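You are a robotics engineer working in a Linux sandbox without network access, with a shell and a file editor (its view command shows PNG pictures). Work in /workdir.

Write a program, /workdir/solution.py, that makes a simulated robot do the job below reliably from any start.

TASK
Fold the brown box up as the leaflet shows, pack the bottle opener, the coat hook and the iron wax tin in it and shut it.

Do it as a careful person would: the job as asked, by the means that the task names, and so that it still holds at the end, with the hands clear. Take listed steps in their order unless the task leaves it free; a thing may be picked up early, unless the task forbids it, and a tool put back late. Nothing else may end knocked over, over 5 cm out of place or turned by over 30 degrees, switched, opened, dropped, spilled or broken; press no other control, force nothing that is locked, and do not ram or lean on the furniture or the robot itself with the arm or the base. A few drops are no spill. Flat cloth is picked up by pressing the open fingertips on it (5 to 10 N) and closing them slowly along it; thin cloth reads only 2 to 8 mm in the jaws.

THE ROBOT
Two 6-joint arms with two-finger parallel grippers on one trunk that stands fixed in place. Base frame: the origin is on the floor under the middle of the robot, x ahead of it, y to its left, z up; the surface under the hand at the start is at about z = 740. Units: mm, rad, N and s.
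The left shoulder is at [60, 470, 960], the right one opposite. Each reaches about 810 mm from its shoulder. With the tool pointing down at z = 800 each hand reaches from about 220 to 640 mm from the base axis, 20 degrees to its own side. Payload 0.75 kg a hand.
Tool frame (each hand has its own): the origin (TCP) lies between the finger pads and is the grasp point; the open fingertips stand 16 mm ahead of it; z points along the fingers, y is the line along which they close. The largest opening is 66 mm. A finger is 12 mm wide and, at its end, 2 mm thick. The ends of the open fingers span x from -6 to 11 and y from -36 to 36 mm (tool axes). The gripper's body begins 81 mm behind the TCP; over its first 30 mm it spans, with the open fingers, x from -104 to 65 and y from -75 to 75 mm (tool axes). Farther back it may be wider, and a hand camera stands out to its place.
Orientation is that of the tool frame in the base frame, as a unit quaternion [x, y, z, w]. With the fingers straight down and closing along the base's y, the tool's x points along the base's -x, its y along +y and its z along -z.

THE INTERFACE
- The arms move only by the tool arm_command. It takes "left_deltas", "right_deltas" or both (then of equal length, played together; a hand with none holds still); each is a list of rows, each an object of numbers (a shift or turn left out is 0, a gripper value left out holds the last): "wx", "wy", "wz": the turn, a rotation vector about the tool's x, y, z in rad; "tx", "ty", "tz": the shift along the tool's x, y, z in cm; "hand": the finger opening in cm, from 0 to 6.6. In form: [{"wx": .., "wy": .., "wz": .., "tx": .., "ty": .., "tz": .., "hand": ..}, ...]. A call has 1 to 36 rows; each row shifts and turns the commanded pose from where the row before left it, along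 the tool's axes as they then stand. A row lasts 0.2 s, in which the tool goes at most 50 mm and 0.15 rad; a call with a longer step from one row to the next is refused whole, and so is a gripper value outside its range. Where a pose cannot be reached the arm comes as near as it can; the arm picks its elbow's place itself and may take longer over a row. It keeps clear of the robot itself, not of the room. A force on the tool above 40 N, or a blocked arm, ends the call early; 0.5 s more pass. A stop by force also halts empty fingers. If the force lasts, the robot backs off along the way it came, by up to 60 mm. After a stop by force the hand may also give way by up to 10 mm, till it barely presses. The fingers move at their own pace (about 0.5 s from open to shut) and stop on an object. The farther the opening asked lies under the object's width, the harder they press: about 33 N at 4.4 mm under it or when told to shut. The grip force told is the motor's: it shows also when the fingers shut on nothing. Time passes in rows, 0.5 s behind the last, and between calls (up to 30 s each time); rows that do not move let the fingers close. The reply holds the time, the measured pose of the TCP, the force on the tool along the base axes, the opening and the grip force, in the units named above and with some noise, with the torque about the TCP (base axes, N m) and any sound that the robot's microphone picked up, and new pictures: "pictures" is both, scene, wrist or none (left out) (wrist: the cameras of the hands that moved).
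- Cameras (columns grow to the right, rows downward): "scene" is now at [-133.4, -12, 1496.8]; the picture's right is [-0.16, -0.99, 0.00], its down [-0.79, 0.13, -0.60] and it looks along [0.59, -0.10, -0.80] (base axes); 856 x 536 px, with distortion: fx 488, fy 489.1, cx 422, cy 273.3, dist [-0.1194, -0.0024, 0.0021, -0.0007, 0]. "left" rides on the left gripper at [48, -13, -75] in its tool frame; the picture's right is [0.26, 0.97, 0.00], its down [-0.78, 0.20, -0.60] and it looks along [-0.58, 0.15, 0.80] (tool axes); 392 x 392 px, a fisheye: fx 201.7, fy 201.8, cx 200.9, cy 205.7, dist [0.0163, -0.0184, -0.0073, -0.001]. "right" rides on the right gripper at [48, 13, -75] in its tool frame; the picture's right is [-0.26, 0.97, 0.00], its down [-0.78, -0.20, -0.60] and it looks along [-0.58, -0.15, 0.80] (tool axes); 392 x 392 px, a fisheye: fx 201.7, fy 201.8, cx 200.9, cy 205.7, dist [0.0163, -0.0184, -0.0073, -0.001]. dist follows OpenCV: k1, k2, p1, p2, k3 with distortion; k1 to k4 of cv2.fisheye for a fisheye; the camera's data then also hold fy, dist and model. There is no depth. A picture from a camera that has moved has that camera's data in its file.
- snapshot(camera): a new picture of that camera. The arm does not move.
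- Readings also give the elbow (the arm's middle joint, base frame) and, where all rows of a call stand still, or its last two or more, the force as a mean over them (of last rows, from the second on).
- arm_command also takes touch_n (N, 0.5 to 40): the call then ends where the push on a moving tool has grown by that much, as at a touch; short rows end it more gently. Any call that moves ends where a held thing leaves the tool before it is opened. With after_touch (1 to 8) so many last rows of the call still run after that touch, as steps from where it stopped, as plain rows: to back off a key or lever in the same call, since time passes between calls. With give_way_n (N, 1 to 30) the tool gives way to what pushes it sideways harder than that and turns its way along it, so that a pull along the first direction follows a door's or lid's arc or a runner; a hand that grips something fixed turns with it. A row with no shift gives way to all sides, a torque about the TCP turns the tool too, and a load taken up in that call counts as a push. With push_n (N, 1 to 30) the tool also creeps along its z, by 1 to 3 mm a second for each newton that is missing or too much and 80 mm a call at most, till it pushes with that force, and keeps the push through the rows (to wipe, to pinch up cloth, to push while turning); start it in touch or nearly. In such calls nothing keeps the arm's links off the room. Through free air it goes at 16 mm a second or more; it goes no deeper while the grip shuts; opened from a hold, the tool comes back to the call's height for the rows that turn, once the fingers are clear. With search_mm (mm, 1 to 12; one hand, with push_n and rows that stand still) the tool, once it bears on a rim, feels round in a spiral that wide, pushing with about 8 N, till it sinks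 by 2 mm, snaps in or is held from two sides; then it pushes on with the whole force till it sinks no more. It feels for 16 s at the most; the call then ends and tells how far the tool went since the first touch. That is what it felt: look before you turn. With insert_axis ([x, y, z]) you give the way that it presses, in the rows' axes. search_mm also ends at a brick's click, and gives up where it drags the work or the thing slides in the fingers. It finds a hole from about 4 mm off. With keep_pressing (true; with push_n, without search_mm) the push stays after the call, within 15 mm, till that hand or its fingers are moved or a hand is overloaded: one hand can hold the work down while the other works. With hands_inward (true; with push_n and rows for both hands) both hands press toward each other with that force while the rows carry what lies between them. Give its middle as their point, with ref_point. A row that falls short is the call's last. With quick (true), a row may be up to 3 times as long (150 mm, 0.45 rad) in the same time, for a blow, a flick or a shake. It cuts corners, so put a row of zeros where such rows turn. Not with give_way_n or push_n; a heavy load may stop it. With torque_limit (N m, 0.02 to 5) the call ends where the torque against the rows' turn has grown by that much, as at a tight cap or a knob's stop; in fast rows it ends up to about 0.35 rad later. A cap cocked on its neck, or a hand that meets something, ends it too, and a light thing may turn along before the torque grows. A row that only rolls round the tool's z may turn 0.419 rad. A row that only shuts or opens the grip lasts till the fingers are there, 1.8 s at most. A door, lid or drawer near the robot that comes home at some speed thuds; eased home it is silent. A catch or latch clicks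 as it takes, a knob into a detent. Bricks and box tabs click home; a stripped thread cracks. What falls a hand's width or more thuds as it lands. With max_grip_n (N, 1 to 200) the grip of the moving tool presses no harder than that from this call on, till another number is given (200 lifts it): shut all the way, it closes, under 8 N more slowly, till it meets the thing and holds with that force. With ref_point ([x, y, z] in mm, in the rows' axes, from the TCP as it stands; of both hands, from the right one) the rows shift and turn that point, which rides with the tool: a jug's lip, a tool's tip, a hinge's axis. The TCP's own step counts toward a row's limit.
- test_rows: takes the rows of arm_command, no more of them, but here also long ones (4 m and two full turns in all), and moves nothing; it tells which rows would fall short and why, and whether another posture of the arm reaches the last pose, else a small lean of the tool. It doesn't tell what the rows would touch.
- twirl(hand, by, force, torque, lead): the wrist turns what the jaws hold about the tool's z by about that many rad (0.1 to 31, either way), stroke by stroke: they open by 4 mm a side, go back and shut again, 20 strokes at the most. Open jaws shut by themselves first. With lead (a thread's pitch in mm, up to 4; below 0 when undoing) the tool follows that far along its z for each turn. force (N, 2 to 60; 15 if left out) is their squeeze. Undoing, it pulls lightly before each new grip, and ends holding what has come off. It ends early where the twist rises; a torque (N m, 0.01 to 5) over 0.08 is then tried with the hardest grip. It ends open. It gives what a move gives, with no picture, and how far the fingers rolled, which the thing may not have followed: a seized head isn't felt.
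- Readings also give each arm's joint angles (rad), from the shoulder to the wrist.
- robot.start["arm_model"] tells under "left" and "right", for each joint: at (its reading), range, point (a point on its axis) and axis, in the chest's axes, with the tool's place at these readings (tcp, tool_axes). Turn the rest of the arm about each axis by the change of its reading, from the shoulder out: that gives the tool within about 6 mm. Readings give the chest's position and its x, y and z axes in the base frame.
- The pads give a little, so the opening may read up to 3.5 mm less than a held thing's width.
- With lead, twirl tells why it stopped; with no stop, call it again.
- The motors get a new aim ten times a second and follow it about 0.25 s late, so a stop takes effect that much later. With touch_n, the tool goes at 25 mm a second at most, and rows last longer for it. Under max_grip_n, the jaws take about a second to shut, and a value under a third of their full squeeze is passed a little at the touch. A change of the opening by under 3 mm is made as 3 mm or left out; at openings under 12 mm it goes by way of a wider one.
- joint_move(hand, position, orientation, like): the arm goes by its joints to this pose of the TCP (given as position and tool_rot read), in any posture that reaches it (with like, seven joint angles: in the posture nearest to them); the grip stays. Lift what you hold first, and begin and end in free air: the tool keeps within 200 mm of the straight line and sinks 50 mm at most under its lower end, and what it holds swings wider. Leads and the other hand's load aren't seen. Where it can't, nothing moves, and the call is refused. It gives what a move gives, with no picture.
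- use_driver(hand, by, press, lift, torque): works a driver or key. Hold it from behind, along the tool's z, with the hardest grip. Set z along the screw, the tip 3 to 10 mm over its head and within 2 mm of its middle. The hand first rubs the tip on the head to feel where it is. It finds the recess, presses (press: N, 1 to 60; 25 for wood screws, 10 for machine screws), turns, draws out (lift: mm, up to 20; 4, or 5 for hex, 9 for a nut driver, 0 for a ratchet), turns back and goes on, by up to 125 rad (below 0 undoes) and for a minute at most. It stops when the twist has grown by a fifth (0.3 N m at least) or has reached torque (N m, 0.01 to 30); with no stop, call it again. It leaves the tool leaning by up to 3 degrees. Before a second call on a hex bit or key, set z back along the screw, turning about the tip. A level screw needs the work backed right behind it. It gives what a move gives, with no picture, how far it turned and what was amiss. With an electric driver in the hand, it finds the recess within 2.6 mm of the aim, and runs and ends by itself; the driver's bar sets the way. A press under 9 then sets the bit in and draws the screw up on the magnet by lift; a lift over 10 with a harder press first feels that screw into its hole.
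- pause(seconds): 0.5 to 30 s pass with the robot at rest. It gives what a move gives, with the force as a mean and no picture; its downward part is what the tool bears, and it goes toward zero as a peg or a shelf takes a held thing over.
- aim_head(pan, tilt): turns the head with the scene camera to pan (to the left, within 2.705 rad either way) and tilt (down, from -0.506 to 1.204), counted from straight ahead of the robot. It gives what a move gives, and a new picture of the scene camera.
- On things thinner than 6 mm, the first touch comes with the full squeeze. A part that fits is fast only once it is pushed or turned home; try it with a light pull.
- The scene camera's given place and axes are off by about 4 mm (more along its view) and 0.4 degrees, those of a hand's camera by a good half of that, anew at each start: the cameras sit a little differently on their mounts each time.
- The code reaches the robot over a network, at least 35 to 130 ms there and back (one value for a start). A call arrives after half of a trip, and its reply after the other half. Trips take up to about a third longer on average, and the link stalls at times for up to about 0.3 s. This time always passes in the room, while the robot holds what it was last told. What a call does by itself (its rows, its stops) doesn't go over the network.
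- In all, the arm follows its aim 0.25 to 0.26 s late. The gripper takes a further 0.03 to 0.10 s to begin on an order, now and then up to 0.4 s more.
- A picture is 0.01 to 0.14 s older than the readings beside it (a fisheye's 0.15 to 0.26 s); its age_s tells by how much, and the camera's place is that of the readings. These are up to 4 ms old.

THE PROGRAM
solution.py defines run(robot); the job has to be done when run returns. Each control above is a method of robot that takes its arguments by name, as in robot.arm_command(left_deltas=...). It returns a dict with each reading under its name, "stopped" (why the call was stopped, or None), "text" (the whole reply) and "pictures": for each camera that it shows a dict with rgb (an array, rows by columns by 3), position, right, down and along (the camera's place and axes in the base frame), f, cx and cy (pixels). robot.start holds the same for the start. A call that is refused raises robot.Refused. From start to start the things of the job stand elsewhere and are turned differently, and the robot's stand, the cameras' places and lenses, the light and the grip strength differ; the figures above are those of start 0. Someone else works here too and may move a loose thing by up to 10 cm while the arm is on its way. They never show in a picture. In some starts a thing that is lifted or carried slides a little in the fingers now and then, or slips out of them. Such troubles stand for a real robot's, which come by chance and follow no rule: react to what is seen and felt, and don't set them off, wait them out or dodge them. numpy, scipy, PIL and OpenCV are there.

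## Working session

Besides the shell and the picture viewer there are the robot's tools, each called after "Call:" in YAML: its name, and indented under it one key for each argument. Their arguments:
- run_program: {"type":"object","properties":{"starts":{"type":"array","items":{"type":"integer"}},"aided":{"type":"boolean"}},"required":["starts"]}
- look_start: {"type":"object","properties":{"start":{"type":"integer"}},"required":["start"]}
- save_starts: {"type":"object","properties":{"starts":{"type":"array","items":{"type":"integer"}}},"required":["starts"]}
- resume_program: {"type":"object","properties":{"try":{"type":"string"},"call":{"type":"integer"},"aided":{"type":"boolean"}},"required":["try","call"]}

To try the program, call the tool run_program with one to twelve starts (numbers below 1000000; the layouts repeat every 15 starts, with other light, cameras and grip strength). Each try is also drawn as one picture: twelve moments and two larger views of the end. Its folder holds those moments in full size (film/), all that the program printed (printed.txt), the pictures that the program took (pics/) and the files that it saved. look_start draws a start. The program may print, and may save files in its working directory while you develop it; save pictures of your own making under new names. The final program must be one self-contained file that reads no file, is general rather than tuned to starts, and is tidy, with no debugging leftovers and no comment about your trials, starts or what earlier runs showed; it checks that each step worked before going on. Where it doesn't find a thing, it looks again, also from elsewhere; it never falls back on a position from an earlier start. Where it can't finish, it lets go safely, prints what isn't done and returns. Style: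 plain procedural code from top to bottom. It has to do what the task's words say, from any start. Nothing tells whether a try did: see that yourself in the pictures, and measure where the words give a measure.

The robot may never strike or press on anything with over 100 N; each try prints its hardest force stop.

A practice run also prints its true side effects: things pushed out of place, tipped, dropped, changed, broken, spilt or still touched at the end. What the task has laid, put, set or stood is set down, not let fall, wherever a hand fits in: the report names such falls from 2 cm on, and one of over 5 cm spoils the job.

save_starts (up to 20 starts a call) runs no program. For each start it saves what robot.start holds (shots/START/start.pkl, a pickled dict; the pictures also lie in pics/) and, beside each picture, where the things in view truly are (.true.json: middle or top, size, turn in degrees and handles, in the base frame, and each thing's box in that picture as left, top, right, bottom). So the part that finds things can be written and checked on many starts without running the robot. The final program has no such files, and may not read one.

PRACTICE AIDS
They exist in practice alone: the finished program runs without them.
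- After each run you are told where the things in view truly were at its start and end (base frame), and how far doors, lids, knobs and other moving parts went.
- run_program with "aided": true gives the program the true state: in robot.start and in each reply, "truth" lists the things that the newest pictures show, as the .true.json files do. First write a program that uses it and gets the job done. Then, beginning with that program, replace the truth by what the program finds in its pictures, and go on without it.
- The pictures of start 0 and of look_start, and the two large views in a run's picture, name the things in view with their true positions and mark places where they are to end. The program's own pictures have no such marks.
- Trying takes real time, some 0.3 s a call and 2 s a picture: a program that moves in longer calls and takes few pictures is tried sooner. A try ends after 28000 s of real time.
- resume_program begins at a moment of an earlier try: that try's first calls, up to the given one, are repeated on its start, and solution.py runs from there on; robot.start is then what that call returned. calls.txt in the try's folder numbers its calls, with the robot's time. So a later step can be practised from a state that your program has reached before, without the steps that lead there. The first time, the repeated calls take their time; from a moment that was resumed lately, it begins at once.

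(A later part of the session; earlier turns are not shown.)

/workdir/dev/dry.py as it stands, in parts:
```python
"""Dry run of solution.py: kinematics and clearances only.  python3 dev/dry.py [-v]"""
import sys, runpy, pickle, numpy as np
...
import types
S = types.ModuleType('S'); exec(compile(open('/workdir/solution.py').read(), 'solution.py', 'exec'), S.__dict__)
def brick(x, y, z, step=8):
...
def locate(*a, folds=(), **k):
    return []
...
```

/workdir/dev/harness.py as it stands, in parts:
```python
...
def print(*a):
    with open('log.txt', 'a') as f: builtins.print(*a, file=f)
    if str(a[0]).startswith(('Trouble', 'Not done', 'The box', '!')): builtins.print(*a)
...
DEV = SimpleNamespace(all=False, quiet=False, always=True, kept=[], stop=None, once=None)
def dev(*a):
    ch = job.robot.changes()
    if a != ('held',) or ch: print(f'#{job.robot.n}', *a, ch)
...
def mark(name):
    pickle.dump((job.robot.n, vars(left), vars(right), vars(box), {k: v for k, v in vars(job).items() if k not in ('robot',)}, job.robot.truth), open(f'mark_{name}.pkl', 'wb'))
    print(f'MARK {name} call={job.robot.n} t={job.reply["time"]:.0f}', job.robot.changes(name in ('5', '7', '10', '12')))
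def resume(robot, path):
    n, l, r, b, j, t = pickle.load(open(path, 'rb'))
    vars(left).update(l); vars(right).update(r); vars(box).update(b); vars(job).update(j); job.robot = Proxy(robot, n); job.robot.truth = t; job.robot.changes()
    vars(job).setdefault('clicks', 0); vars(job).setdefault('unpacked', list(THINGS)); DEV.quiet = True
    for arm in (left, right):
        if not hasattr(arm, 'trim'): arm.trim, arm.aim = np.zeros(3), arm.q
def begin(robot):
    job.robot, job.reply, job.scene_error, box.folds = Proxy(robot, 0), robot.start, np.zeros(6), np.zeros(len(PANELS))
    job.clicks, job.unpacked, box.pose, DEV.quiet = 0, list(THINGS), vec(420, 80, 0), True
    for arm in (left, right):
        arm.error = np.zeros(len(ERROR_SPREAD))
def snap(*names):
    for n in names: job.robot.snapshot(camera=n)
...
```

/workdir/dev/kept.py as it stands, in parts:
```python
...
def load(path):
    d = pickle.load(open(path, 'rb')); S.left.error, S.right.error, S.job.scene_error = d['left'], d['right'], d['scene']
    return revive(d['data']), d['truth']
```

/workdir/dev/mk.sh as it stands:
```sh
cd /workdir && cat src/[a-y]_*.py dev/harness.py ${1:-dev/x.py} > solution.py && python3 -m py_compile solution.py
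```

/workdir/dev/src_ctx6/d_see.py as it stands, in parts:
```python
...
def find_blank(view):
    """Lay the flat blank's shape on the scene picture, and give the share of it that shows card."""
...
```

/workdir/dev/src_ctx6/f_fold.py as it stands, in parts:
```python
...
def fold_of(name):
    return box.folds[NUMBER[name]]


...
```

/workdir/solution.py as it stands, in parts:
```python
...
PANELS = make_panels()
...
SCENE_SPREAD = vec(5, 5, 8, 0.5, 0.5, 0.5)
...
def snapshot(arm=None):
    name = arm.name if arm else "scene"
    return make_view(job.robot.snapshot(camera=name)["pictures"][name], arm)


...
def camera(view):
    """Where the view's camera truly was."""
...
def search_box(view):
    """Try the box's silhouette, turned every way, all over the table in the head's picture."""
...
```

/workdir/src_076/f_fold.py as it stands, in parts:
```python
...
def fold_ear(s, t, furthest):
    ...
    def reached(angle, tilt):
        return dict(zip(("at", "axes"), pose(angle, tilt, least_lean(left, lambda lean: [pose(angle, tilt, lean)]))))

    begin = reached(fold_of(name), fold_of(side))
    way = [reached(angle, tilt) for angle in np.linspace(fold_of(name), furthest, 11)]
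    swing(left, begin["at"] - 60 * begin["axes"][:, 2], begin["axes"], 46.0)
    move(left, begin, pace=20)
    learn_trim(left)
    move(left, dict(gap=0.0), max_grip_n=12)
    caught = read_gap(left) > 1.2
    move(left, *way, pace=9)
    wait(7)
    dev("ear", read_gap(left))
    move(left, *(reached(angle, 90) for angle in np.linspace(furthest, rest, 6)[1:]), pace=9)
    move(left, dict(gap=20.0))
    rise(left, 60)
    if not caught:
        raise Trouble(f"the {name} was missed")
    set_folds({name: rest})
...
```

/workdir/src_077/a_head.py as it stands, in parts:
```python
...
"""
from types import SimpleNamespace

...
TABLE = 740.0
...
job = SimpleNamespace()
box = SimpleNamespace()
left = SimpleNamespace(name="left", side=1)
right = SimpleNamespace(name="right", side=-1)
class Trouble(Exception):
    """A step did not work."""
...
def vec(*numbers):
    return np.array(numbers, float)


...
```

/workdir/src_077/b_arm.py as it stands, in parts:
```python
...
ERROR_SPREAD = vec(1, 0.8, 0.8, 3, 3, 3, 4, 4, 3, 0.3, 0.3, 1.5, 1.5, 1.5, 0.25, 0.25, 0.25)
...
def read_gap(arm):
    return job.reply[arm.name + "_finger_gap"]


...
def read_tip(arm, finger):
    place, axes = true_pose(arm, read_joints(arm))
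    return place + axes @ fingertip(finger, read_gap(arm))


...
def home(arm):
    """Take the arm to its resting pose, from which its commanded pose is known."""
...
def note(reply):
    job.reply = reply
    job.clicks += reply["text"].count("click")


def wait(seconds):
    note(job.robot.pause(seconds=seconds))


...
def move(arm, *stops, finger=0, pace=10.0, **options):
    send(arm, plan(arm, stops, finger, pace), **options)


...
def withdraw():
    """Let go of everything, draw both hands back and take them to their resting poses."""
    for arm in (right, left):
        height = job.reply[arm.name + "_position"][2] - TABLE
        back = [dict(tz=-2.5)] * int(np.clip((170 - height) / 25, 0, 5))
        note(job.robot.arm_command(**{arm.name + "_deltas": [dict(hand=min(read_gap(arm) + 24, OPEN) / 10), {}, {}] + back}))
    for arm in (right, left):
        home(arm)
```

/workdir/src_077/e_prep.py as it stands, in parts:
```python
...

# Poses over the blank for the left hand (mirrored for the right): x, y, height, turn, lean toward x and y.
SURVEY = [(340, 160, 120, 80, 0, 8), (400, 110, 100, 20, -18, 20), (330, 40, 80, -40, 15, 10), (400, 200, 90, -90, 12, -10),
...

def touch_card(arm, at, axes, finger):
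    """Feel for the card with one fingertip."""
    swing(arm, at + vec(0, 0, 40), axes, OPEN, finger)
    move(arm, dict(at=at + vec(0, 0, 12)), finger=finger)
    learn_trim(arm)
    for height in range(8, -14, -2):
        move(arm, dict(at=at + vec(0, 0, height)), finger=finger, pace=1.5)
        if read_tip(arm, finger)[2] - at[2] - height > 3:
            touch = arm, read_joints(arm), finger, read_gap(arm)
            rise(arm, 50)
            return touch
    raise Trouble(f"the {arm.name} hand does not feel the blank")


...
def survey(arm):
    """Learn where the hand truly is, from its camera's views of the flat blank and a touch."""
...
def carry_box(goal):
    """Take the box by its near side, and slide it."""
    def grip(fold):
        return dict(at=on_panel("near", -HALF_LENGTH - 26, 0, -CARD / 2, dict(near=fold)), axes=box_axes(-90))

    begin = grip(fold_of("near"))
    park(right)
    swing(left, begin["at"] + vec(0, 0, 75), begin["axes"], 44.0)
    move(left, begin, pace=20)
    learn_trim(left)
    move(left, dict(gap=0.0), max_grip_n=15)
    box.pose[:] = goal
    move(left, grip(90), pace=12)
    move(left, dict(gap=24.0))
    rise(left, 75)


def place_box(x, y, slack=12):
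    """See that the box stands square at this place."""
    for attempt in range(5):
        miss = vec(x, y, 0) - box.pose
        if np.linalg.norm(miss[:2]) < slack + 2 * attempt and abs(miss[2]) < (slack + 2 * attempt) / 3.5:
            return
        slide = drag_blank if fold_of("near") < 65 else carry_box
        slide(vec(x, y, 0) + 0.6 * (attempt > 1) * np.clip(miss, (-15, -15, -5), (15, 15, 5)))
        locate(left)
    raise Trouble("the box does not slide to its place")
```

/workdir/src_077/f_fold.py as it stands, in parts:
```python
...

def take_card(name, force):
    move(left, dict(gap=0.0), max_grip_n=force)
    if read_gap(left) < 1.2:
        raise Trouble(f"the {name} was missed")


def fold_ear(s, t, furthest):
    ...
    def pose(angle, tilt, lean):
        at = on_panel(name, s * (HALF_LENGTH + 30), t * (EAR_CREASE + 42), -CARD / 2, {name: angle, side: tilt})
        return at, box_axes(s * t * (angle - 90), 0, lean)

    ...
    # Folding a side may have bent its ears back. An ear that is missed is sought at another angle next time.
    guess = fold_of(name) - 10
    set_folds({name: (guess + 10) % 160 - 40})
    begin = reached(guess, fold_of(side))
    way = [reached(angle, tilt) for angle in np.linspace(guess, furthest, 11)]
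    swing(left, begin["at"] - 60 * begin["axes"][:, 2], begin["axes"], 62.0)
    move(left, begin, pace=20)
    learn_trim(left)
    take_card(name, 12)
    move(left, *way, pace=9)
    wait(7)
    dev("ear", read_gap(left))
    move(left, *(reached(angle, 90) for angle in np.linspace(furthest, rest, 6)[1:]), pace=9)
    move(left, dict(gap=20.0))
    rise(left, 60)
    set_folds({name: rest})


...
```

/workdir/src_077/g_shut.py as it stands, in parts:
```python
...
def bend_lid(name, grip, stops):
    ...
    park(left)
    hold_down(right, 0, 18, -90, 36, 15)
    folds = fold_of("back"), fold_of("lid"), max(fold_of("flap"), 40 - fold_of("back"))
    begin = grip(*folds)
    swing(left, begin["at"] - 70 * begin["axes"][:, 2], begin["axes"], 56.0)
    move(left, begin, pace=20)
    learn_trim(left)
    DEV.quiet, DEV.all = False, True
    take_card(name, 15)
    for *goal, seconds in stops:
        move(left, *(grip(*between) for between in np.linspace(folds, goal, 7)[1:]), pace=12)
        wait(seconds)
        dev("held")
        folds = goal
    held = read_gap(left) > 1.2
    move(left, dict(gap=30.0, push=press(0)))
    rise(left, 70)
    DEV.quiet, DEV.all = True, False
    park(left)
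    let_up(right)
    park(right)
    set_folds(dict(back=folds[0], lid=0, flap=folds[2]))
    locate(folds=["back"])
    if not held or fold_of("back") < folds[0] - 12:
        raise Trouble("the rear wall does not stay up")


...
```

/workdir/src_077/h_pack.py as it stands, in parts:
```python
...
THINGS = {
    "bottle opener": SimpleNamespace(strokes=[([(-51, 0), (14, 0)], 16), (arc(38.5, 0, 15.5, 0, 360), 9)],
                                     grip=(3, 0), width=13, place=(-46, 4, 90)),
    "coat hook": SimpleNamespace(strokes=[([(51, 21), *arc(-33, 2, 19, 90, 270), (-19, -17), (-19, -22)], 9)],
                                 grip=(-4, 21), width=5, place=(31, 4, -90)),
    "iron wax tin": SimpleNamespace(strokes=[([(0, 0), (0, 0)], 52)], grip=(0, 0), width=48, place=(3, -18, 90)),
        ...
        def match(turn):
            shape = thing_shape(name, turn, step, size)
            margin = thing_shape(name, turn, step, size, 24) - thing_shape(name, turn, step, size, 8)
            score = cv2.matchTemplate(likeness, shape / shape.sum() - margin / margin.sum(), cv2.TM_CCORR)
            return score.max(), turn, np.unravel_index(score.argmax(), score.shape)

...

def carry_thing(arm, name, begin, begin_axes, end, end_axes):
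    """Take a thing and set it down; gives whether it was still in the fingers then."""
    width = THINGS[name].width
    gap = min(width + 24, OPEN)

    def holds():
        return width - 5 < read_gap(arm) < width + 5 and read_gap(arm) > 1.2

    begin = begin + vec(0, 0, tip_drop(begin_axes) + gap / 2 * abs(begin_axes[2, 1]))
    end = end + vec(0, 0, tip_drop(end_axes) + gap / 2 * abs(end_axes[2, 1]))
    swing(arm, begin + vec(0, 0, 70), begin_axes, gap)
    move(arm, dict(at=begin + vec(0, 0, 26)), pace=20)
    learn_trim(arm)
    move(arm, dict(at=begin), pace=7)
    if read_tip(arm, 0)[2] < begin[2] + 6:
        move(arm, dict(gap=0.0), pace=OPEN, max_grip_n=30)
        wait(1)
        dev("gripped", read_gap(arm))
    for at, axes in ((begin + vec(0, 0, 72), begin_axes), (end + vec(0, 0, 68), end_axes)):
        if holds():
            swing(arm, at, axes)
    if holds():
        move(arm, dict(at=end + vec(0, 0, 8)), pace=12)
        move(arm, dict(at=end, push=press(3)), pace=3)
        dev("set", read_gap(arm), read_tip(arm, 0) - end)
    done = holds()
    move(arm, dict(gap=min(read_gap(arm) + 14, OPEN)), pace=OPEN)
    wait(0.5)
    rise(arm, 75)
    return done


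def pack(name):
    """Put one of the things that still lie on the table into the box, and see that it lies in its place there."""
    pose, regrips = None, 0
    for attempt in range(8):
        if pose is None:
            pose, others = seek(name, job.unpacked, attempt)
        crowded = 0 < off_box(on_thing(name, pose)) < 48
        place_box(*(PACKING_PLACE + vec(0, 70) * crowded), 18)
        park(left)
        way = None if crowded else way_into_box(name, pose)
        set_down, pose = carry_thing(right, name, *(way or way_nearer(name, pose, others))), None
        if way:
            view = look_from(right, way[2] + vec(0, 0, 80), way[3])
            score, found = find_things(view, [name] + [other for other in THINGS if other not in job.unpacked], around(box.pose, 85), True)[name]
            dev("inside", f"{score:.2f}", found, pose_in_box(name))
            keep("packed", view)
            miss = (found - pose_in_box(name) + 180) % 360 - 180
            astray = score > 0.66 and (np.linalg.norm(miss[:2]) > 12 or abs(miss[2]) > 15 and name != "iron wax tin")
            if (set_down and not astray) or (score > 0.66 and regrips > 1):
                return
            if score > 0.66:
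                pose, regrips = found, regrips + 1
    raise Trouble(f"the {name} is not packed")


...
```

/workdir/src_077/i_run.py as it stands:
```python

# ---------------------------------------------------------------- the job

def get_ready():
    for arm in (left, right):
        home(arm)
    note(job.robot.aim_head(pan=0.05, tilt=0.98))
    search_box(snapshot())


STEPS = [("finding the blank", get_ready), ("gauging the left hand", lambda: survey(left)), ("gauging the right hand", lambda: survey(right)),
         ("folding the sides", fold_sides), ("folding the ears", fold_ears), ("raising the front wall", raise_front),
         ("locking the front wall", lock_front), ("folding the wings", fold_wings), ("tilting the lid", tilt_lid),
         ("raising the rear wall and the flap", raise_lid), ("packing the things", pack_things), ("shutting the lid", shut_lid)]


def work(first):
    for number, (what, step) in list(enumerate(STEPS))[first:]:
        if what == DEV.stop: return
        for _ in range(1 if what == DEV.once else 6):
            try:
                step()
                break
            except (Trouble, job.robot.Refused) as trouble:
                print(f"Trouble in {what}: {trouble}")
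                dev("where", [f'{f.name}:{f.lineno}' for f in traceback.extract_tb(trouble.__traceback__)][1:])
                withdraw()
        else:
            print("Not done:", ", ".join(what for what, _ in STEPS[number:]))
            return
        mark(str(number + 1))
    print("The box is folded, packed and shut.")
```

```bash
cd /workdir; python3 - <<'E'
def edit(p,*pairs):
    s=open(p).read()
    for a,b in zip(pairs[::2],pairs[1::2]):
        assert s.count(a)==1,(p,s.count(a),a); s=s.replace(a,b)
    open(p,'w').write(s)
edit('src/b_arm.py','''    """Let go of everything, draw both hands back and take them to their resting poses."""
''','''    """Set down what is being carried, let go, draw both hands back and take them to their resting poses."""
    if job.carrying:
        rows = int(np.clip((read_tip(right, 0)[2] - TABLE) / 5, 1, 36))
        note(job.robot.arm_command(right_deltas=[dict(tz=0.5)] * rows, touch_n=15))
        job.carrying = False
''')
edit('src/h_pack.py','''        wait(1)
        dev("gripped", read_gap(arm))
''','''        wait(1)
        job.carrying = holds()
        dev("gripped", read_gap(arm))
''','''    done = holds()
''','''    done, job.carrying = holds(), False
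''')
s=open('src/h_pack.py').read()
a=s.index('def carry_thing'); b=s.index('def pack(name)')
body=s[a:b].replace('carry_thing(arm, ','carry_thing(').replace('(arm','(right')
s=s[:a]+body+s[b:].replace('carry_thing(right, name','carry_thing(name')
open('src/h_pack.py','w').write(s)
edit('src/f_fold.py','''def take_card(name, force):
    move(left, dict(gap=0.0), max_grip_n=force)
    if read_gap(left) < 1.2:
        raise Trouble(f"the {name} was missed")
''','''def check_held(name):
    if read_gap(left) < 1.2:
        raise Trouble(f"the {name} is not between the fingers")
''','''    take_card(name, 12)
''','''    move(left, dict(gap=0.0), max_grip_n=12)
    check_held(name)
''','''    dev("ear", read_gap(left))
''','''    dev("ear", read_gap(left))
    check_held(name)
''')
edit('src/g_shut.py','''    take_card(name, 15)
''','''    move(left, dict(gap=0.0), max_grip_n=15)
    check_held(name)
''','''        folds = goal
    held = read_gap(left) > 1.2
''','''        check_held(name)
        folds = goal
''','''    if not held or fold_of("back") < folds[0] - 12:''','''    if fold_of("back") < folds[0] - 13:''',
'''    locate(left)
    place_box(365, 90)
''','''    locate(left, folds=["back"])
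    place_box(365, 90)
''')
open('src/i_run.py','w').write('''

# ---------------------------------------------------------------- the job

STEPS = [("finding the blank", find_blank),
         ("gauging the left hand", lambda: survey(left)),
         ("gauging the right hand", lambda: survey(right)),
         ("folding the sides", fold_sides),
         ("folding the ears", fold_ears),
         ("raising the front wall", raise_front),
         ("locking the front wall", lock_front),
         ("folding the wings", fold_wings),
         ("tilting the lid", tilt_lid),
         ("raising the rear wall and the flap", raise_lid),
         ("packing the things", pack_things),
         ("shutting the lid", shut_lid)]


def try_step(what, step):
    """Do a step, beginning it anew whenever something goes wrong; gives whether it worked."""
    for attempt in range(6):
        try:
            if attempt:
                withdraw()
            step()
            return True
        except (Trouble, job.robot.Refused) as trouble:
            print(f"Trouble in {what}: {trouble}")
            dev("where", [f'{f.name}:{f.lineno}' for f in traceback.extract_tb(trouble.__traceback__)][1:])
    return False


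def run(robot):
    job.robot, job.reply = robot, robot.start
    job.clicks, job.carrying, job.unpacked = 0, False, list(THINGS)
    job.scene_error, left.error, right.error = np.zeros(len(SCENE_SPREAD)), np.zeros(len(ERROR_SPREAD)), np.zeros(len(ERROR_SPREAD))
    box.pose, box.folds = np.zeros(3), np.zeros(len(PANELS))
    for number, (what, step) in enumerate(STEPS):
        if not try_step(what, step):
            with suppress(robot.Refused):
                withdraw()
            print("Not done:", ", ".join(what for what, _ in STEPS[number:]))
            return
    print("The box is folded, packed and shut.")
''')
edit('src/a_head.py','from types import','from contextlib import suppress\nfrom types import')
edit('src/e_prep.py','''def touch_card(''','''def find_blank():
    """Clear the head's view and aim it, here and there if need be, till it sees the blank."""
    for arm in (left, right):
        home(arm)
    for pan, tilt in HEAD_AIMS:
        note(job.robot.aim_head(pan=pan, tilt=tilt))
        view = snapshot()
        place, axes = camera(view)
        # The blank's shape is drawn as the middle of the picture would show it, and sought all over the table.
        box.pose[:2] = (place + axes[:, 2] * (TABLE - place[2]) / axes[2, 2])[:2]
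        search_box(view)
        with suppress(Trouble):
            locate()
            return
    raise Trouble("the blank is not to be seen")


def touch_card(''','''# Poses over the blank''','''HEAD_AIMS = [(0.05, 0.98), (0.3, 0.9), (-0.2, 0.9)]
# Poses over the blank''')
edit('dev/harness.py','''    job.clicks, job.unpacked, box.pose, DEV.quiet = 0, list(THINGS), vec(420, 80, 0), True''','''    job.clicks, job.carrying, job.unpacked, box.pose, DEV.quiet = 0, False, list(THINGS), np.zeros(3), True''',
"vars(job).setdefault('clicks', 0);","vars(job).setdefault('carrying', False);",
'def snap(*names):','''def work(first):
    for number, (what, step) in list(enumerate(STEPS))[first:]:
        if what == DEV.stop: return
        if not try_step(what, step):
            withdraw(); print("Not done:", what); return
        mark(str(number + 1))
    print("The box is folded, packed and shut.")
def snap(*names):''')
E
cat > dev/final.py <<'E'
"""Build the final solution.py from src/ without the dev lines."""
import glob, re, sys
text = ''.join(open(p).read() for p in sorted(glob.glob('/workdir/src/[a-y]_*.py')))
lines = [l for l in text.split('\n') if not re.match(r"\s*(DEV\.|dev\(|keep\(|mark\(|print\('CURL'|print\('   tips')", l)]
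text = '\n'.join(lines).rstrip() + '\n'
text = re.sub(r'\n+(# -{20,} )', r'\n\n\n\1', text)
assert 'DEV' not in text and 'truth' not in text
compile(text, 'solution.py', 'exec')
open(sys.argv[1] if len(sys.argv) > 1 else '/workdir/solution.py', 'w').write(text)
print(len(text.split('\n')), 'lines; longest', max(map(len, text.split('\n'))))
E
python3 dev/final.py /tmp/final.py; python3 -m pyflakes /tmp/final.py 2>&1 | head; sh dev/mk.sh; python3 dev/dry.py | grep -i 'trouble\|error\|^--'; python3 - <<'E'
import json,glob
j=json.load(open(sorted(glob.glob('/workdir/runs/077_start18/pics/*scene*.json'))[1]))
import numpy as np
p=np.array(j['position']); a=np.array(j['along']); print(p+a*(740-p[2])/a[2])
E
```

```text
1322 lines; longest 148
python3.13: No module named pyflakes
-- folding the sides
-- folding the ears
-- raising the front wall
-- locking the front wall
-- folding the wings
-- tilting the lid
-- raising the rear wall and the flap
-- shutting the lid
[369.4389016   28.26168855 740.        ]
```

Call:
run_program:
  starts: [30,31,32,34,35,37,38,40,42,44]
  aided: true

```text
start 30: the program ran to its end; ended at 280 s after 225 calls; force stops 0; side effects: none; picture: runs/078_start30/film.png
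truly, at the start (base frame, mm): brown box middle [433.0, 9.0, 741.0], turned -1.0 degrees; bottle opener middle [263.0, -197.0, 748.0], turned 95.0 degrees; brown box inside top [433.0, 11.0, 743.0], turned -1.0 degrees; coat hook middle [492.0, -203.0, 749.0], turned 150.0 degrees; iron wax tin middle [345.0, -226.0, 749.0], turned 75.0 degrees; brown box left side middle [317.0, 11.0, 741.0], turned to 0.0 degrees (shut 90.0, open 0.0); brown box left back ear middle [318.0, 111.0, 741.0], turned to 0.0 degrees (shut 90.0, open 0.0); brown box back wall middle [434.0, 111.0, 741.0], turned to -0.0 degrees (shut 90.0, open 0.0); brown box left front ear middle [316.0, -92.0, 741.0], turned to -0.0 degrees (shut 90.0, open 0.0); brown box front wall middle [432.0, -92.0, 741.0], turned to -0.0 degrees (shut 90.0, open 0.0); brown box wall top middle [431.0, -120.0, 741.0], turned to -0.0 degrees (shut 90.0, open 0.0); brown box inner wall middle [431.0, -147.0, 741.0], turned to -0.0 degrees (shut 90.0, open 0.0); brown box left lid wing middle [329.0, 211.0, 741.0], turned to 0.0 degrees (shut 90.0, open 0.0); brown box lid middle [435.0, 207.0, 741.0], turned to 0.0 degrees (shut 90.0, open 0.0); brown box right side middle [549.0, 8.0, 741.0], turned to 0.0 degrees (shut 90.0, open 0.0); brown box right back ear middle [550.0, 109.0, 741.0], turned to 0.0 degrees (shut 90.0, open 0.0)
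truly, at the end (base frame, mm): brown box middle [433.0, 10.0, 741.0], turned -1.0 degrees; bottle opener middle [263.0, -197.0, 748.0], turned 95.0 degrees; brown box inside top [433.0, 11.0, 743.0], turned -1.0 degrees; coat hook middle [492.0, -203.0, 749.0], turned 150.0 degrees; iron wax tin middle [345.0, -226.0, 749.0], turned 75.0 degrees; brown box lid flap middle [436.0, 298.0, 741.0], turned to -0.0 degrees (shut 90.0, open 0.0); brown box left lid wing middle [329.0, 211.0, 741.0], turned to 0.0 degrees (shut 90.0, open 0.0); brown box lid middle [435.0, 207.0, 741.0], turned to -0.0 degrees (shut 90.0, open 0.0); brown box inner wall middle [431.0, -147.0, 741.0], turned to -0.0 degrees (shut 90.0, open 0.0); brown box right lid wing middle [540.0, 209.0, 741.0], turned to 0.0 degrees (shut 90.0, open 0.0); brown box left back ear middle [318.0, 111.0, 742.0], turned to 0.0 degrees (shut 90.0, open 0.0); brown box wall top middle [431.0, -120.0, 741.0], turned to -0.0 degrees (shut 90.0, open 0.0); brown box back wall middle [434.0, 111.0, 741.0], turned to 0.0 degrees (shut 90.0, open 0.0); brown box left front ear middle [316.0, -92.0, 742.0], turned to -0.0 degrees (shut 90.0, open 0.0); brown box front wall middle [432.0, -92.0, 741.0], turned to -0.0 degrees (shut 90.0, open 0.0); scrap tray middle [377.0, -730.0, 752.0], turned -90.0 degrees
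truly, parts that move: brown box left side turns from 90 (shut) to 0 (open) degrees: 0 at the start, 0 to 0 on the way, 0 at the end; brown box left back ear turns from 90 (shut) to 0 (open) degrees: 0 at the start, 0 to 0 on the way, 0 at the end; brown box back wall turns from 90 (shut) to 0 (open) degrees: -0 at the start, -0 to -0 on the way, 0 at the end; brown box left front ear turns from 90 (shut) to 0 (open) degrees: -0 at the start, -0 to -0 on the way, -0 at the end; brown box front wall turns from 90 (shut) to 0 (open) degrees: -0 at the start, -0 to -0 on the way, -0 at the end; brown box wall top turns from 90 (shut) to 0 (open) degrees: -0 at the start, -0 to -0 on the way, -0 at the end; brown box inner wall turns from 90 (shut) to 0 (open) degrees: -0 at the start, -0 to -0 on the way, -0 at the end; brown box left lid wing turns from 90 (shut) to 0 (open) degrees: 0 at the start, 0 to 0 on the way, 0 at the end
Trouble in gauging the right hand: the box is not to be seen
Trouble in gauging the right hand: the box is not to be seen
Trouble in gauging the right hand: the box is not to be seen
Trouble in gauging the right hand: the box is not to be seen
Trouble in gauging the right hand: the box is not to be seen
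Trouble in gauging the right hand: the box is not to be seen
Not done: gauging the right hand

start 31: the program ran to its end; ended at 1217 s after 697 calls; force stops 0; side effects: none; picture: runs/078_start31/film.png
truly, at the start (base frame, mm): brown box middle [424.0, 103.0, 741.0], turned 31.0 degrees; bottle opener middle [426.0, -146.0, 748.0], turned -125.0 degrees; brown box inside top [423.0, 105.0, 743.0], turned 31.0 degrees; coat hook middle [578.0, -239.0, 749.0], turned -35.0 degrees; iron wax tin middle [378.0, -281.0, 749.0], turned 72.0 degrees; brown box left side middle [324.0, 44.0, 741.0], turned to 0.0 degrees (shut 90.0, open 0.0); brown box left back ear middle [273.0, 130.0, 741.0], turned to 0.0 degrees (shut 90.0, open 0.0); brown box left front ear middle [377.0, -44.0, 741.0], turned to -0.0 degrees (shut 90.0, open 0.0); brown box back wall middle [372.0, 190.0, 741.0], turned to -0.0 degrees (shut 90.0, open 0.0); brown box left lid wing middle [230.0, 221.0, 741.0], turned to 0.0 degrees (shut 90.0, open 0.0); brown box front wall middle [476.0, 16.0, 741.0], turned to -0.0 degrees (shut 90.0, open 0.0); brown box inner wall middle [504.0, -31.0, 741.0], turned to -0.0 degrees (shut 90.0, open 0.0); brown box lid middle [323.0, 273.0, 741.0], turned to -0.0 degrees (shut 90.0, open 0.0); brown box wall top middle [490.0, -8.0, 741.0], turned to -0.0 degrees (shut 90.0, open 0.0); brown box right side middle [524.0, 163.0, 741.0], turned to 0.0 degrees (shut 90.0, open 0.0); brown box right back ear middle [472.0, 249.0, 741.0], turned to 0.0 degrees (shut 90.0, open 0.0)
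truly, at the end (base frame, mm): brown box middle [341.0, 34.0, 741.0], turned 0.0 degrees; bottle opener middle [295.0, 35.0, 751.0], turned 90.0 degrees; brown box inside top [341.0, 36.0, 743.0], turned 0.0 degrees; iron wax tin middle [343.0, 15.0, 752.0], turned 163.0 degrees; brown box back wall middle [342.0, 111.0, 766.0], turned to 88.5 degrees (shut 90.0, open 0.0); brown box left back ear middle [277.0, 108.0, 766.0], turned to 89.5 degrees (shut 90.0, open 0.0); brown box right back ear middle [406.0, 106.0, 766.0], turned to 91.0 degrees (shut 90.0, open 0.0); scrap tray middle [477.0, -680.0, 752.0], turned -90.0 degrees; brown box lid middle [341.0, 40.0, 787.0], turned to 94.2 degrees (shut 90.0, open 0.0); brown box wall top middle [341.0, -40.0, 791.0], turned to 82.0 degrees (shut 90.0, open 0.0); brown box front wall middle [341.0, -43.0, 766.0], turned to 89.5 degrees (shut 90.0, open 0.0); brown box left lid wing middle [254.0, 39.0, 768.0], turned to 89.6 degrees (shut 90.0, open 0.0); brown box inner wall middle [341.0, -36.0, 767.0], turned to 97.1 degrees (shut 90.0, open 0.0); brown box right lid wing middle [428.0, 38.0, 768.0], turned to 90.0 degrees (shut 90.0, open 0.0); brown box left side middle [250.0, 34.0, 766.0], turned to 89.6 degrees (shut 90.0, open 0.0); brown box right side middle [433.0, 34.0, 766.0], turned to 89.7 degrees (shut 90.0, open 0.0)
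truly, parts that move: brown box left side turns from 90 (shut) to 0 (open) degrees: 0 at the start, 0 to 149.3 on the way, 89.6 at the end; brown box left back ear turns from 90 (shut) to 0 (open) degrees: 0 at the start, -33.8 to 158.2 on the way, 89.5 at the end; brown box left front ear turns from 90 (shut) to 0 (open) degrees: -0 at the start, -33.2 to 147.2 on the way, 89.6 at the end; brown box back wall turns from 90 (shut) to 0 (open) degrees: -0 at the start, -1 to 90.6 on the way, 88.5 at the end; brown box left lid wing turns from 90 (shut) to 0 (open) degrees: 0 at the start, 0 to 153.8 on the way, 89.6 at the end; brown box front wall turns from 90 (shut) to 0 (open) degrees: -0 at the start, -2.2 to 90.6 on the way, 89.5 at the end; brown box inner wall turns from 90 (shut) to 0 (open) degrees: -0 at the start, -0 to 107.1 on the way, 97.1 at the end; brown box lid turns from 90 (shut) to 0 (open) degrees: -0 at the start, -0.8 to 94.2 on the way, 94.2 at the end
The box is folded, packed and shut.

start 32: the program ran to its end; ended at 1272 s after 715 calls; force stops 0; side effects: none; picture: runs/078_start32/film.png
truly, at the start (base frame, mm): brown box middle [448.0, 73.0, 741.0], turned -21.0 degrees; bottle opener middle [345.0, -273.0, 748.0], turned -87.0 degrees; brown box inside top [448.0, 75.0, 743.0], turned -21.0 degrees; coat hook middle [528.0, -336.0, 749.0], turned 5.0 degrees; iron wax tin middle [459.0, -231.0, 749.0], turned 28.0 degrees; brown box left side middle [339.0, 114.0, 741.0], turned to 0.0 degrees (shut 90.0, open 0.0); brown box left front ear middle [303.0, 18.0, 741.0], turned to -0.0 degrees (shut 90.0, open 0.0); brown box front wall middle [412.0, -22.0, 741.0], turned to -0.0 degrees (shut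 90.0, open 0.0); brown box left back ear middle [375.0, 208.0, 741.0], turned to 0.0 degrees (shut 90.0, open 0.0); brown box wall top middle [402.0, -48.0, 741.0], turned to -0.0 degrees (shut 90.0, open 0.0); brown box inner wall middle [392.0, -73.0, 741.0], turned to 0.0 degrees (shut 90.0, open 0.0); brown box back wall middle [483.0, 168.0, 741.0], turned to -0.0 degrees (shut 90.0, open 0.0); brown box right side middle [556.0, 32.0, 741.0], turned to 0.0 degrees (shut 90.0, open 0.0); brown box right front ear middle [520.0, -64.0, 741.0], turned to -0.0 degrees (shut 90.0, open 0.0); brown box left lid wing middle [420.0, 298.0, 741.0], turned to 0.0 degrees (shut 90.0, open 0.0); brown box lid middle [518.0, 257.0, 741.0], turned to 0.0 degrees (shut 90.0, open 0.0)
truly, at the end (base frame, mm): brown box middle [347.0, 39.0, 741.0], turned 0.0 degrees; bottle opener middle [299.0, 41.0, 751.0], turned 90.0 degrees; brown box inside top [346.0, 41.0, 743.0], turned 0.0 degrees; brown box back wall middle [346.0, 117.0, 766.0], turned to 87.7 degrees (shut 90.0, open 0.0); brown box left back ear middle [282.0, 113.0, 766.0], turned to 89.8 degrees (shut 90.0, open 0.0); brown box right back ear middle [411.0, 112.0, 766.0], turned to 90.9 degrees (shut 90.0, open 0.0); brown box lid middle [346.0, 46.0, 788.0], turned to 94.3 degrees (shut 90.0, open 0.0); brown box wall top middle [347.0, -34.0, 791.0], turned to 80.7 degrees (shut 90.0, open 0.0); brown box left lid wing middle [259.0, 44.0, 769.0], turned to 89.8 degrees (shut 90.0, open 0.0); brown box front wall middle [347.0, -37.0, 766.0], turned to 89.5 degrees (shut 90.0, open 0.0); brown box right lid wing middle [433.0, 44.0, 769.0], turned to 92.4 degrees (shut 90.0, open 0.0); brown box left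 side middle [255.0, 39.0, 766.0], turned to 89.6 degrees (shut 90.0, open 0.0); brown box inner wall middle [347.0, -30.0, 767.0], turned to 98.4 degrees (shut 90.0, open 0.0); brown box right side middle [438.0, 40.0, 766.0], turned to 89.7 degrees (shut 90.0, open 0.0)
truly, parts that move: brown box left side turns from 90 (shut) to 0 (open) degrees: 0 at the start, 0 to 149.4 on the way, 89.6 at the end; brown box left front ear turns from 90 (shut) to 0 (open) degrees: -0 at the start, -32.1 to 147.7 on the way, 89.6 at the end; brown box front wall turns from 90 (shut) to 0 (open) degrees: -0 at the start, -1.4 to 90.5 on the way, 89.5 at the end; brown box left back ear turns from 90 (shut) to 0 (open) degrees: 0 at the start, -32.6 to 157.8 on the way, 89.8 at the end; brown box wall top turns from 90 (shut) to 0 (open) degrees: -0 at the start, -0.2 to 98.3 on the way, 80.7 at the end; brown box inner wall turns from 90 (shut) to 0 (open) degrees: 0 at the start, -1.1 to 109.1 on the way, 98.4 at the end; brown box back wall turns from 90 (shut) to 0 (open) degrees: -0 at the start, -1.1 to 90.6 on the way, 87.7 at the end; brown box right side turns from 90 (shut) to 0 (open) degrees: 0 at the start, 0 to 148.1 on the way, 89.7 at the end
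The box is folded, packed and shut.

start 34: the program ran to its end; ended at 1223 s after 697 calls; force stops 0; side effects: none; picture: runs/078_start34/film.png
truly, at the start (base frame, mm): brown box middle [441.0, 74.0, 741.0], turned 15.0 degrees; bottle opener middle [479.0, -175.0, 748.0], turned 7.0 degrees; brown box inside top [441.0, 76.0, 743.0], turned 15.0 degrees; coat hook middle [613.0, -243.0, 749.0], turned 113.0 degrees; iron wax tin middle [413.0, -295.0, 749.0], turned 102.0 degrees; brown box left side middle [329.0, 44.0, 741.0], turned to 0.0 degrees (shut 90.0, open 0.0); brown box left back ear middle [303.0, 142.0, 741.0], turned to 0.0 degrees (shut 90.0, open 0.0); brown box back wall middle [415.0, 172.0, 741.0], turned to -0.0 degrees (shut 90.0, open 0.0); brown box left lid wing middle [288.0, 241.0, 741.0], turned to 0.0 degrees (shut 90.0, open 0.0); brown box left front ear middle [356.0, -55.0, 741.0], turned to -0.0 degrees (shut 90.0, open 0.0); brown box lid middle [391.0, 265.0, 741.0], turned to 0.0 degrees (shut 90.0, open 0.0); brown box front wall middle [467.0, -24.0, 741.0], turned to -0.0 degrees (shut 90.0, open 0.0); brown box wall top middle [475.0, -51.0, 741.0], turned to -0.0 degrees (shut 90.0, open 0.0); brown box right side middle [554.0, 104.0, 741.0], turned to 0.0 degrees (shut 90.0, open 0.0); brown box right back ear middle [528.0, 201.0, 741.0], turned to 0.0 degrees (shut 90.0, open 0.0); brown box inner wall middle [482.0, -77.0, 741.0], turned to -0.0 degrees (shut 90.0, open 0.0)
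truly, at the end (base frame, mm): brown box middle [343.0, 37.0, 741.0], turned 0.0 degrees; bottle opener middle [293.0, 43.0, 751.0], turned 90.0 degrees; brown box inside top [343.0, 39.0, 743.0], turned 0.0 degrees; brown box back wall middle [343.0, 115.0, 766.0], turned to 88.0 degrees (shut 90.0, open 0.0); brown box left back ear middle [279.0, 109.0, 766.0], turned to 92.8 degrees (shut 90.0, open 0.0); brown box right back ear middle [407.0, 109.0, 766.0], turned to 93.0 degrees (shut 90.0, open 0.0); brown box lid middle [343.0, 44.0, 787.0], turned to 94.4 degrees (shut 90.0, open 0.0); brown box wall top middle [342.0, -36.0, 791.0], turned to 81.3 degrees (shut 90.0, open 0.0); brown box front wall middle [342.0, -40.0, 766.0], turned to 89.5 degrees (shut 90.0, open 0.0); brown box left lid wing middle [256.0, 42.0, 769.0], turned to 89.8 degrees (shut 90.0, open 0.0); brown box inner wall middle [342.0, -33.0, 767.0], turned to 97.8 degrees (shut 90.0, open 0.0); brown box left side middle [251.0, 37.0, 766.0], turned to 89.8 degrees (shut 90.0, open 0.0); scrap tray middle [477.0, -730.0, 752.0], turned -90.0 degrees; brown box right lid wing middle [430.0, 41.0, 769.0], turned to 89.7 degrees (shut 90.0, open 0.0); brown box right side middle [434.0, 37.0, 766.0], turned to 89.8 degrees (shut 90.0, open 0.0)
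truly, parts that move: brown box left side turns from 90 (shut) to 0 (open) degrees: 0 at the start, 0 to 145.7 on the way, 89.8 at the end; brown box left back ear turns from 90 (shut) to 0 (open) degrees: 0 at the start, -21.8 to 158.1 on the way, 92.8 at the end; brown box back wall turns from 90 (shut) to 0 (open) degrees: -0 at the start, -0.7 to 90.7 on the way, 88 at the end; brown box left lid wing turns from 90 (shut) to 0 (open) degrees: 0 at the start, 0 to 155.9 on the way, 89.8 at the end; brown box left front ear turns from 90 (shut) to 0 (open) degrees: -0 at the start, -21.5 to 148.2 on the way, 89.6 at the end; brown box lid turns from 90 (shut) to 0 (open) degrees: 0 at the start, -0.6 to 94.4 on the way, 94.4 at the end; brown box front wall turns from 90 (shut) to 0 (open) degrees: -0 at the start, -1.6 to 90.6 on the way, 89.5 at the end; brown box wall top turns from 90 (shut) to 0 (open) degrees: -0 at the start, -0.2 to 98.4 on the way, 81.3 at the end
The box is folded, packed and shut.

start 35: the program ran to its end; ended at 1314 s after 748 calls; force stops 0; side effects: none; picture: runs/078_start35/film.png
truly, at the start (base frame, mm): brown box middle [367.0, 11.0, 741.0], turned -18.0 degrees; bottle opener middle [563.0, -195.0, 748.0], turned -20.0 degrees; brown box inside top [367.0, 13.0, 743.0], turned -18.0 degrees; coat hook middle [404.0, -214.0, 749.0], turned 166.0 degrees; iron wax tin middle [265.0, -255.0, 749.0], turned 66.0 degrees; brown box left side middle [256.0, 48.0, 741.0], turned to 0.0 degrees (shut 90.0, open 0.0); brown box left front ear middle [224.0, -49.0, 741.0], turned to -0.0 degrees (shut 90.0, open 0.0); brown box left back ear middle [288.0, 143.0, 741.0], turned to 0.0 degrees (shut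 90.0, open 0.0); brown box front wall middle [334.0, -85.0, 741.0], turned to -0.0 degrees (shut 90.0, open 0.0); brown box back wall middle [399.0, 107.0, 741.0], turned to -0.0 degrees (shut 90.0, open 0.0); brown box wall top middle [326.0, -111.0, 741.0], turned to -0.0 degrees (shut 90.0, open 0.0); brown box inner wall middle [317.0, -137.0, 741.0], turned to -0.0 degrees (shut 90.0, open 0.0); brown box right front ear middle [444.0, -123.0, 741.0], turned to -0.0 degrees (shut 90.0, open 0.0); brown box right side middle [477.0, -26.0, 741.0], turned to 0.0 degrees (shut 90.0, open 0.0); brown box left lid wing middle [330.0, 235.0, 741.0], turned to 0.0 degrees (shut 90.0, open 0.0); brown box lid middle [429.0, 198.0, 741.0], turned to 0.0 degrees (shut 90.0, open 0.0)
truly, at the end (base frame, mm): brown box middle [343.0, 41.0, 741.0], turned 0.0 degrees; brown box inside top [343.0, 42.0, 743.0], turned 0.0 degrees; coat hook middle [368.0, 43.0, 752.0], turned -90.0 degrees; iron wax tin middle [341.0, 21.0, 752.0], turned 101.0 degrees; brown box back wall middle [343.0, 118.0, 766.0], turned to 87.7 degrees (shut 90.0, open 0.0); brown box left back ear middle [279.0, 114.0, 766.0], turned to 90.8 degrees (shut 90.0, open 0.0); brown box right back ear middle [407.0, 113.0, 766.0], turned to 91.0 degrees (shut 90.0, open 0.0); brown box lid middle [343.0, 48.0, 788.0], turned to 94.1 degrees (shut 90.0, open 0.0); brown box wall top middle [343.0, -33.0, 791.0], turned to 81.2 degrees (shut 90.0, open 0.0); brown box left lid wing middle [256.0, 45.0, 769.0], turned to 89.7 degrees (shut 90.0, open 0.0); brown box front wall middle [343.0, -36.0, 766.0], turned to 89.5 degrees (shut 90.0, open 0.0); brown box right lid wing middle [429.0, 45.0, 769.0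], turned to 93.3 degrees (shut 90.0, open 0.0); brown box left side middle [252.0, 41.0, 766.0], turned to 89.6 degrees (shut 90.0, open 0.0); brown box inner wall middle [343.0, -29.0, 767.0], turned to 97.8 degrees (shut 90.0, open 0.0); brown box right side middle [435.0, 41.0, 766.0], turned to 89.6 degrees (shut 90.0, open 0.0); brown box lid flap middle [343.0, -24.0, 766.0], turned to 85.7 degrees (shut 90.0, open 0.0)
truly, parts that move: brown box left side turns from 90 (shut) to 0 (open) degrees: 0 at the start, 0 to 148.8 on the way, 89.6 at the end; brown box left front ear turns from 90 (shut) to 0 (open) degrees: -0 at the start, -31.8 to 146.5 on the way, 89.6 at the end; brown box left back ear turns from 90 (shut) to 0 (open) degrees: 0 at the start, -32.3 to 158 on the way, 90.8 at the end; brown box front wall turns from 90 (shut) to 0 (open) degrees: -0 at the start, -1.6 to 90.5 on the way, 89.5 at the end; brown box back wall turns from 90 (shut) to 0 (open) degrees: -0 at the start, -1 to 90.6 on the way, 87.7 at the end; brown box wall top turns from 90 (shut) to 0 (open) degrees: -0 at the start, -0.2 to 98.3 on the way, 81.2 at the end; brown box inner wall turns from 90 (shut) to 0 (open) degrees: -0 at the start, -1.3 to 109 on the way, 97.8 at the end; brown box right front ear turns from 90 (shut) to 0 (open) degrees: -0 at the start, -31.1 to 147 on the way, 89.6 at the end
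Trouble in locking the front wall: the right arm was stopped on its way
Trouble in folding the wings: the box is out of the left hand's reach
The box is folded, packed and shut.

start 37: the program ran to its end; ended at 1290 s after 708 calls; force stops 0; side effects: none; picture: runs/078_start37/film.png
truly, at the start (base frame, mm): brown box middle [323.0, 109.0, 741.0], turned 2.0 degrees; bottle opener middle [255.0, -104.0, 748.0], turned 165.0 degrees; brown box inside top [323.0, 111.0, 743.0], turned 2.0 degrees; coat hook middle [462.0, -233.0, 749.0], turned 172.0 degrees; iron wax tin middle [338.0, -226.0, 749.0], turned -113.0 degrees; brown box front wall middle [326.0, 8.0, 741.0], turned to -0.0 degrees (shut 90.0, open 0.0); brown box right side middle [439.0, 113.0, 741.0], turned to 0.0 degrees (shut 90.0, open 0.0); brown box back wall middle [320.0, 211.0, 741.0], turned to -0.0 degrees (shut 90.0, open 0.0); brown box wall top middle [327.0, -20.0, 741.0], turned to -0.0 degrees (shut 90.0, open 0.0); brown box left side middle [207.0, 106.0, 741.0], turned to 0.0 degrees (shut 90.0, open 0.0); brown box right front ear middle [442.0, 11.0, 741.0], turned to -0.0 degrees (shut 90.0, open 0.0); brown box right back ear middle [436.0, 214.0, 741.0], turned to 0.0 degrees (shut 90.0, open 0.0); brown box inner wall middle [328.0, -47.0, 741.0], turned to -0.0 degrees (shut 90.0, open 0.0); brown box left front ear middle [211.0, 3.0, 741.0], turned to -0.0 degrees (shut 90.0, open 0.0); brown box left back ear middle [204.0, 206.0, 741.0], turned to 0.0 degrees (shut 90.0, open 0.0); brown box lid middle [317.0, 306.0, 741.0], turned to 0.0 degrees (shut 90.0, open 0.0)
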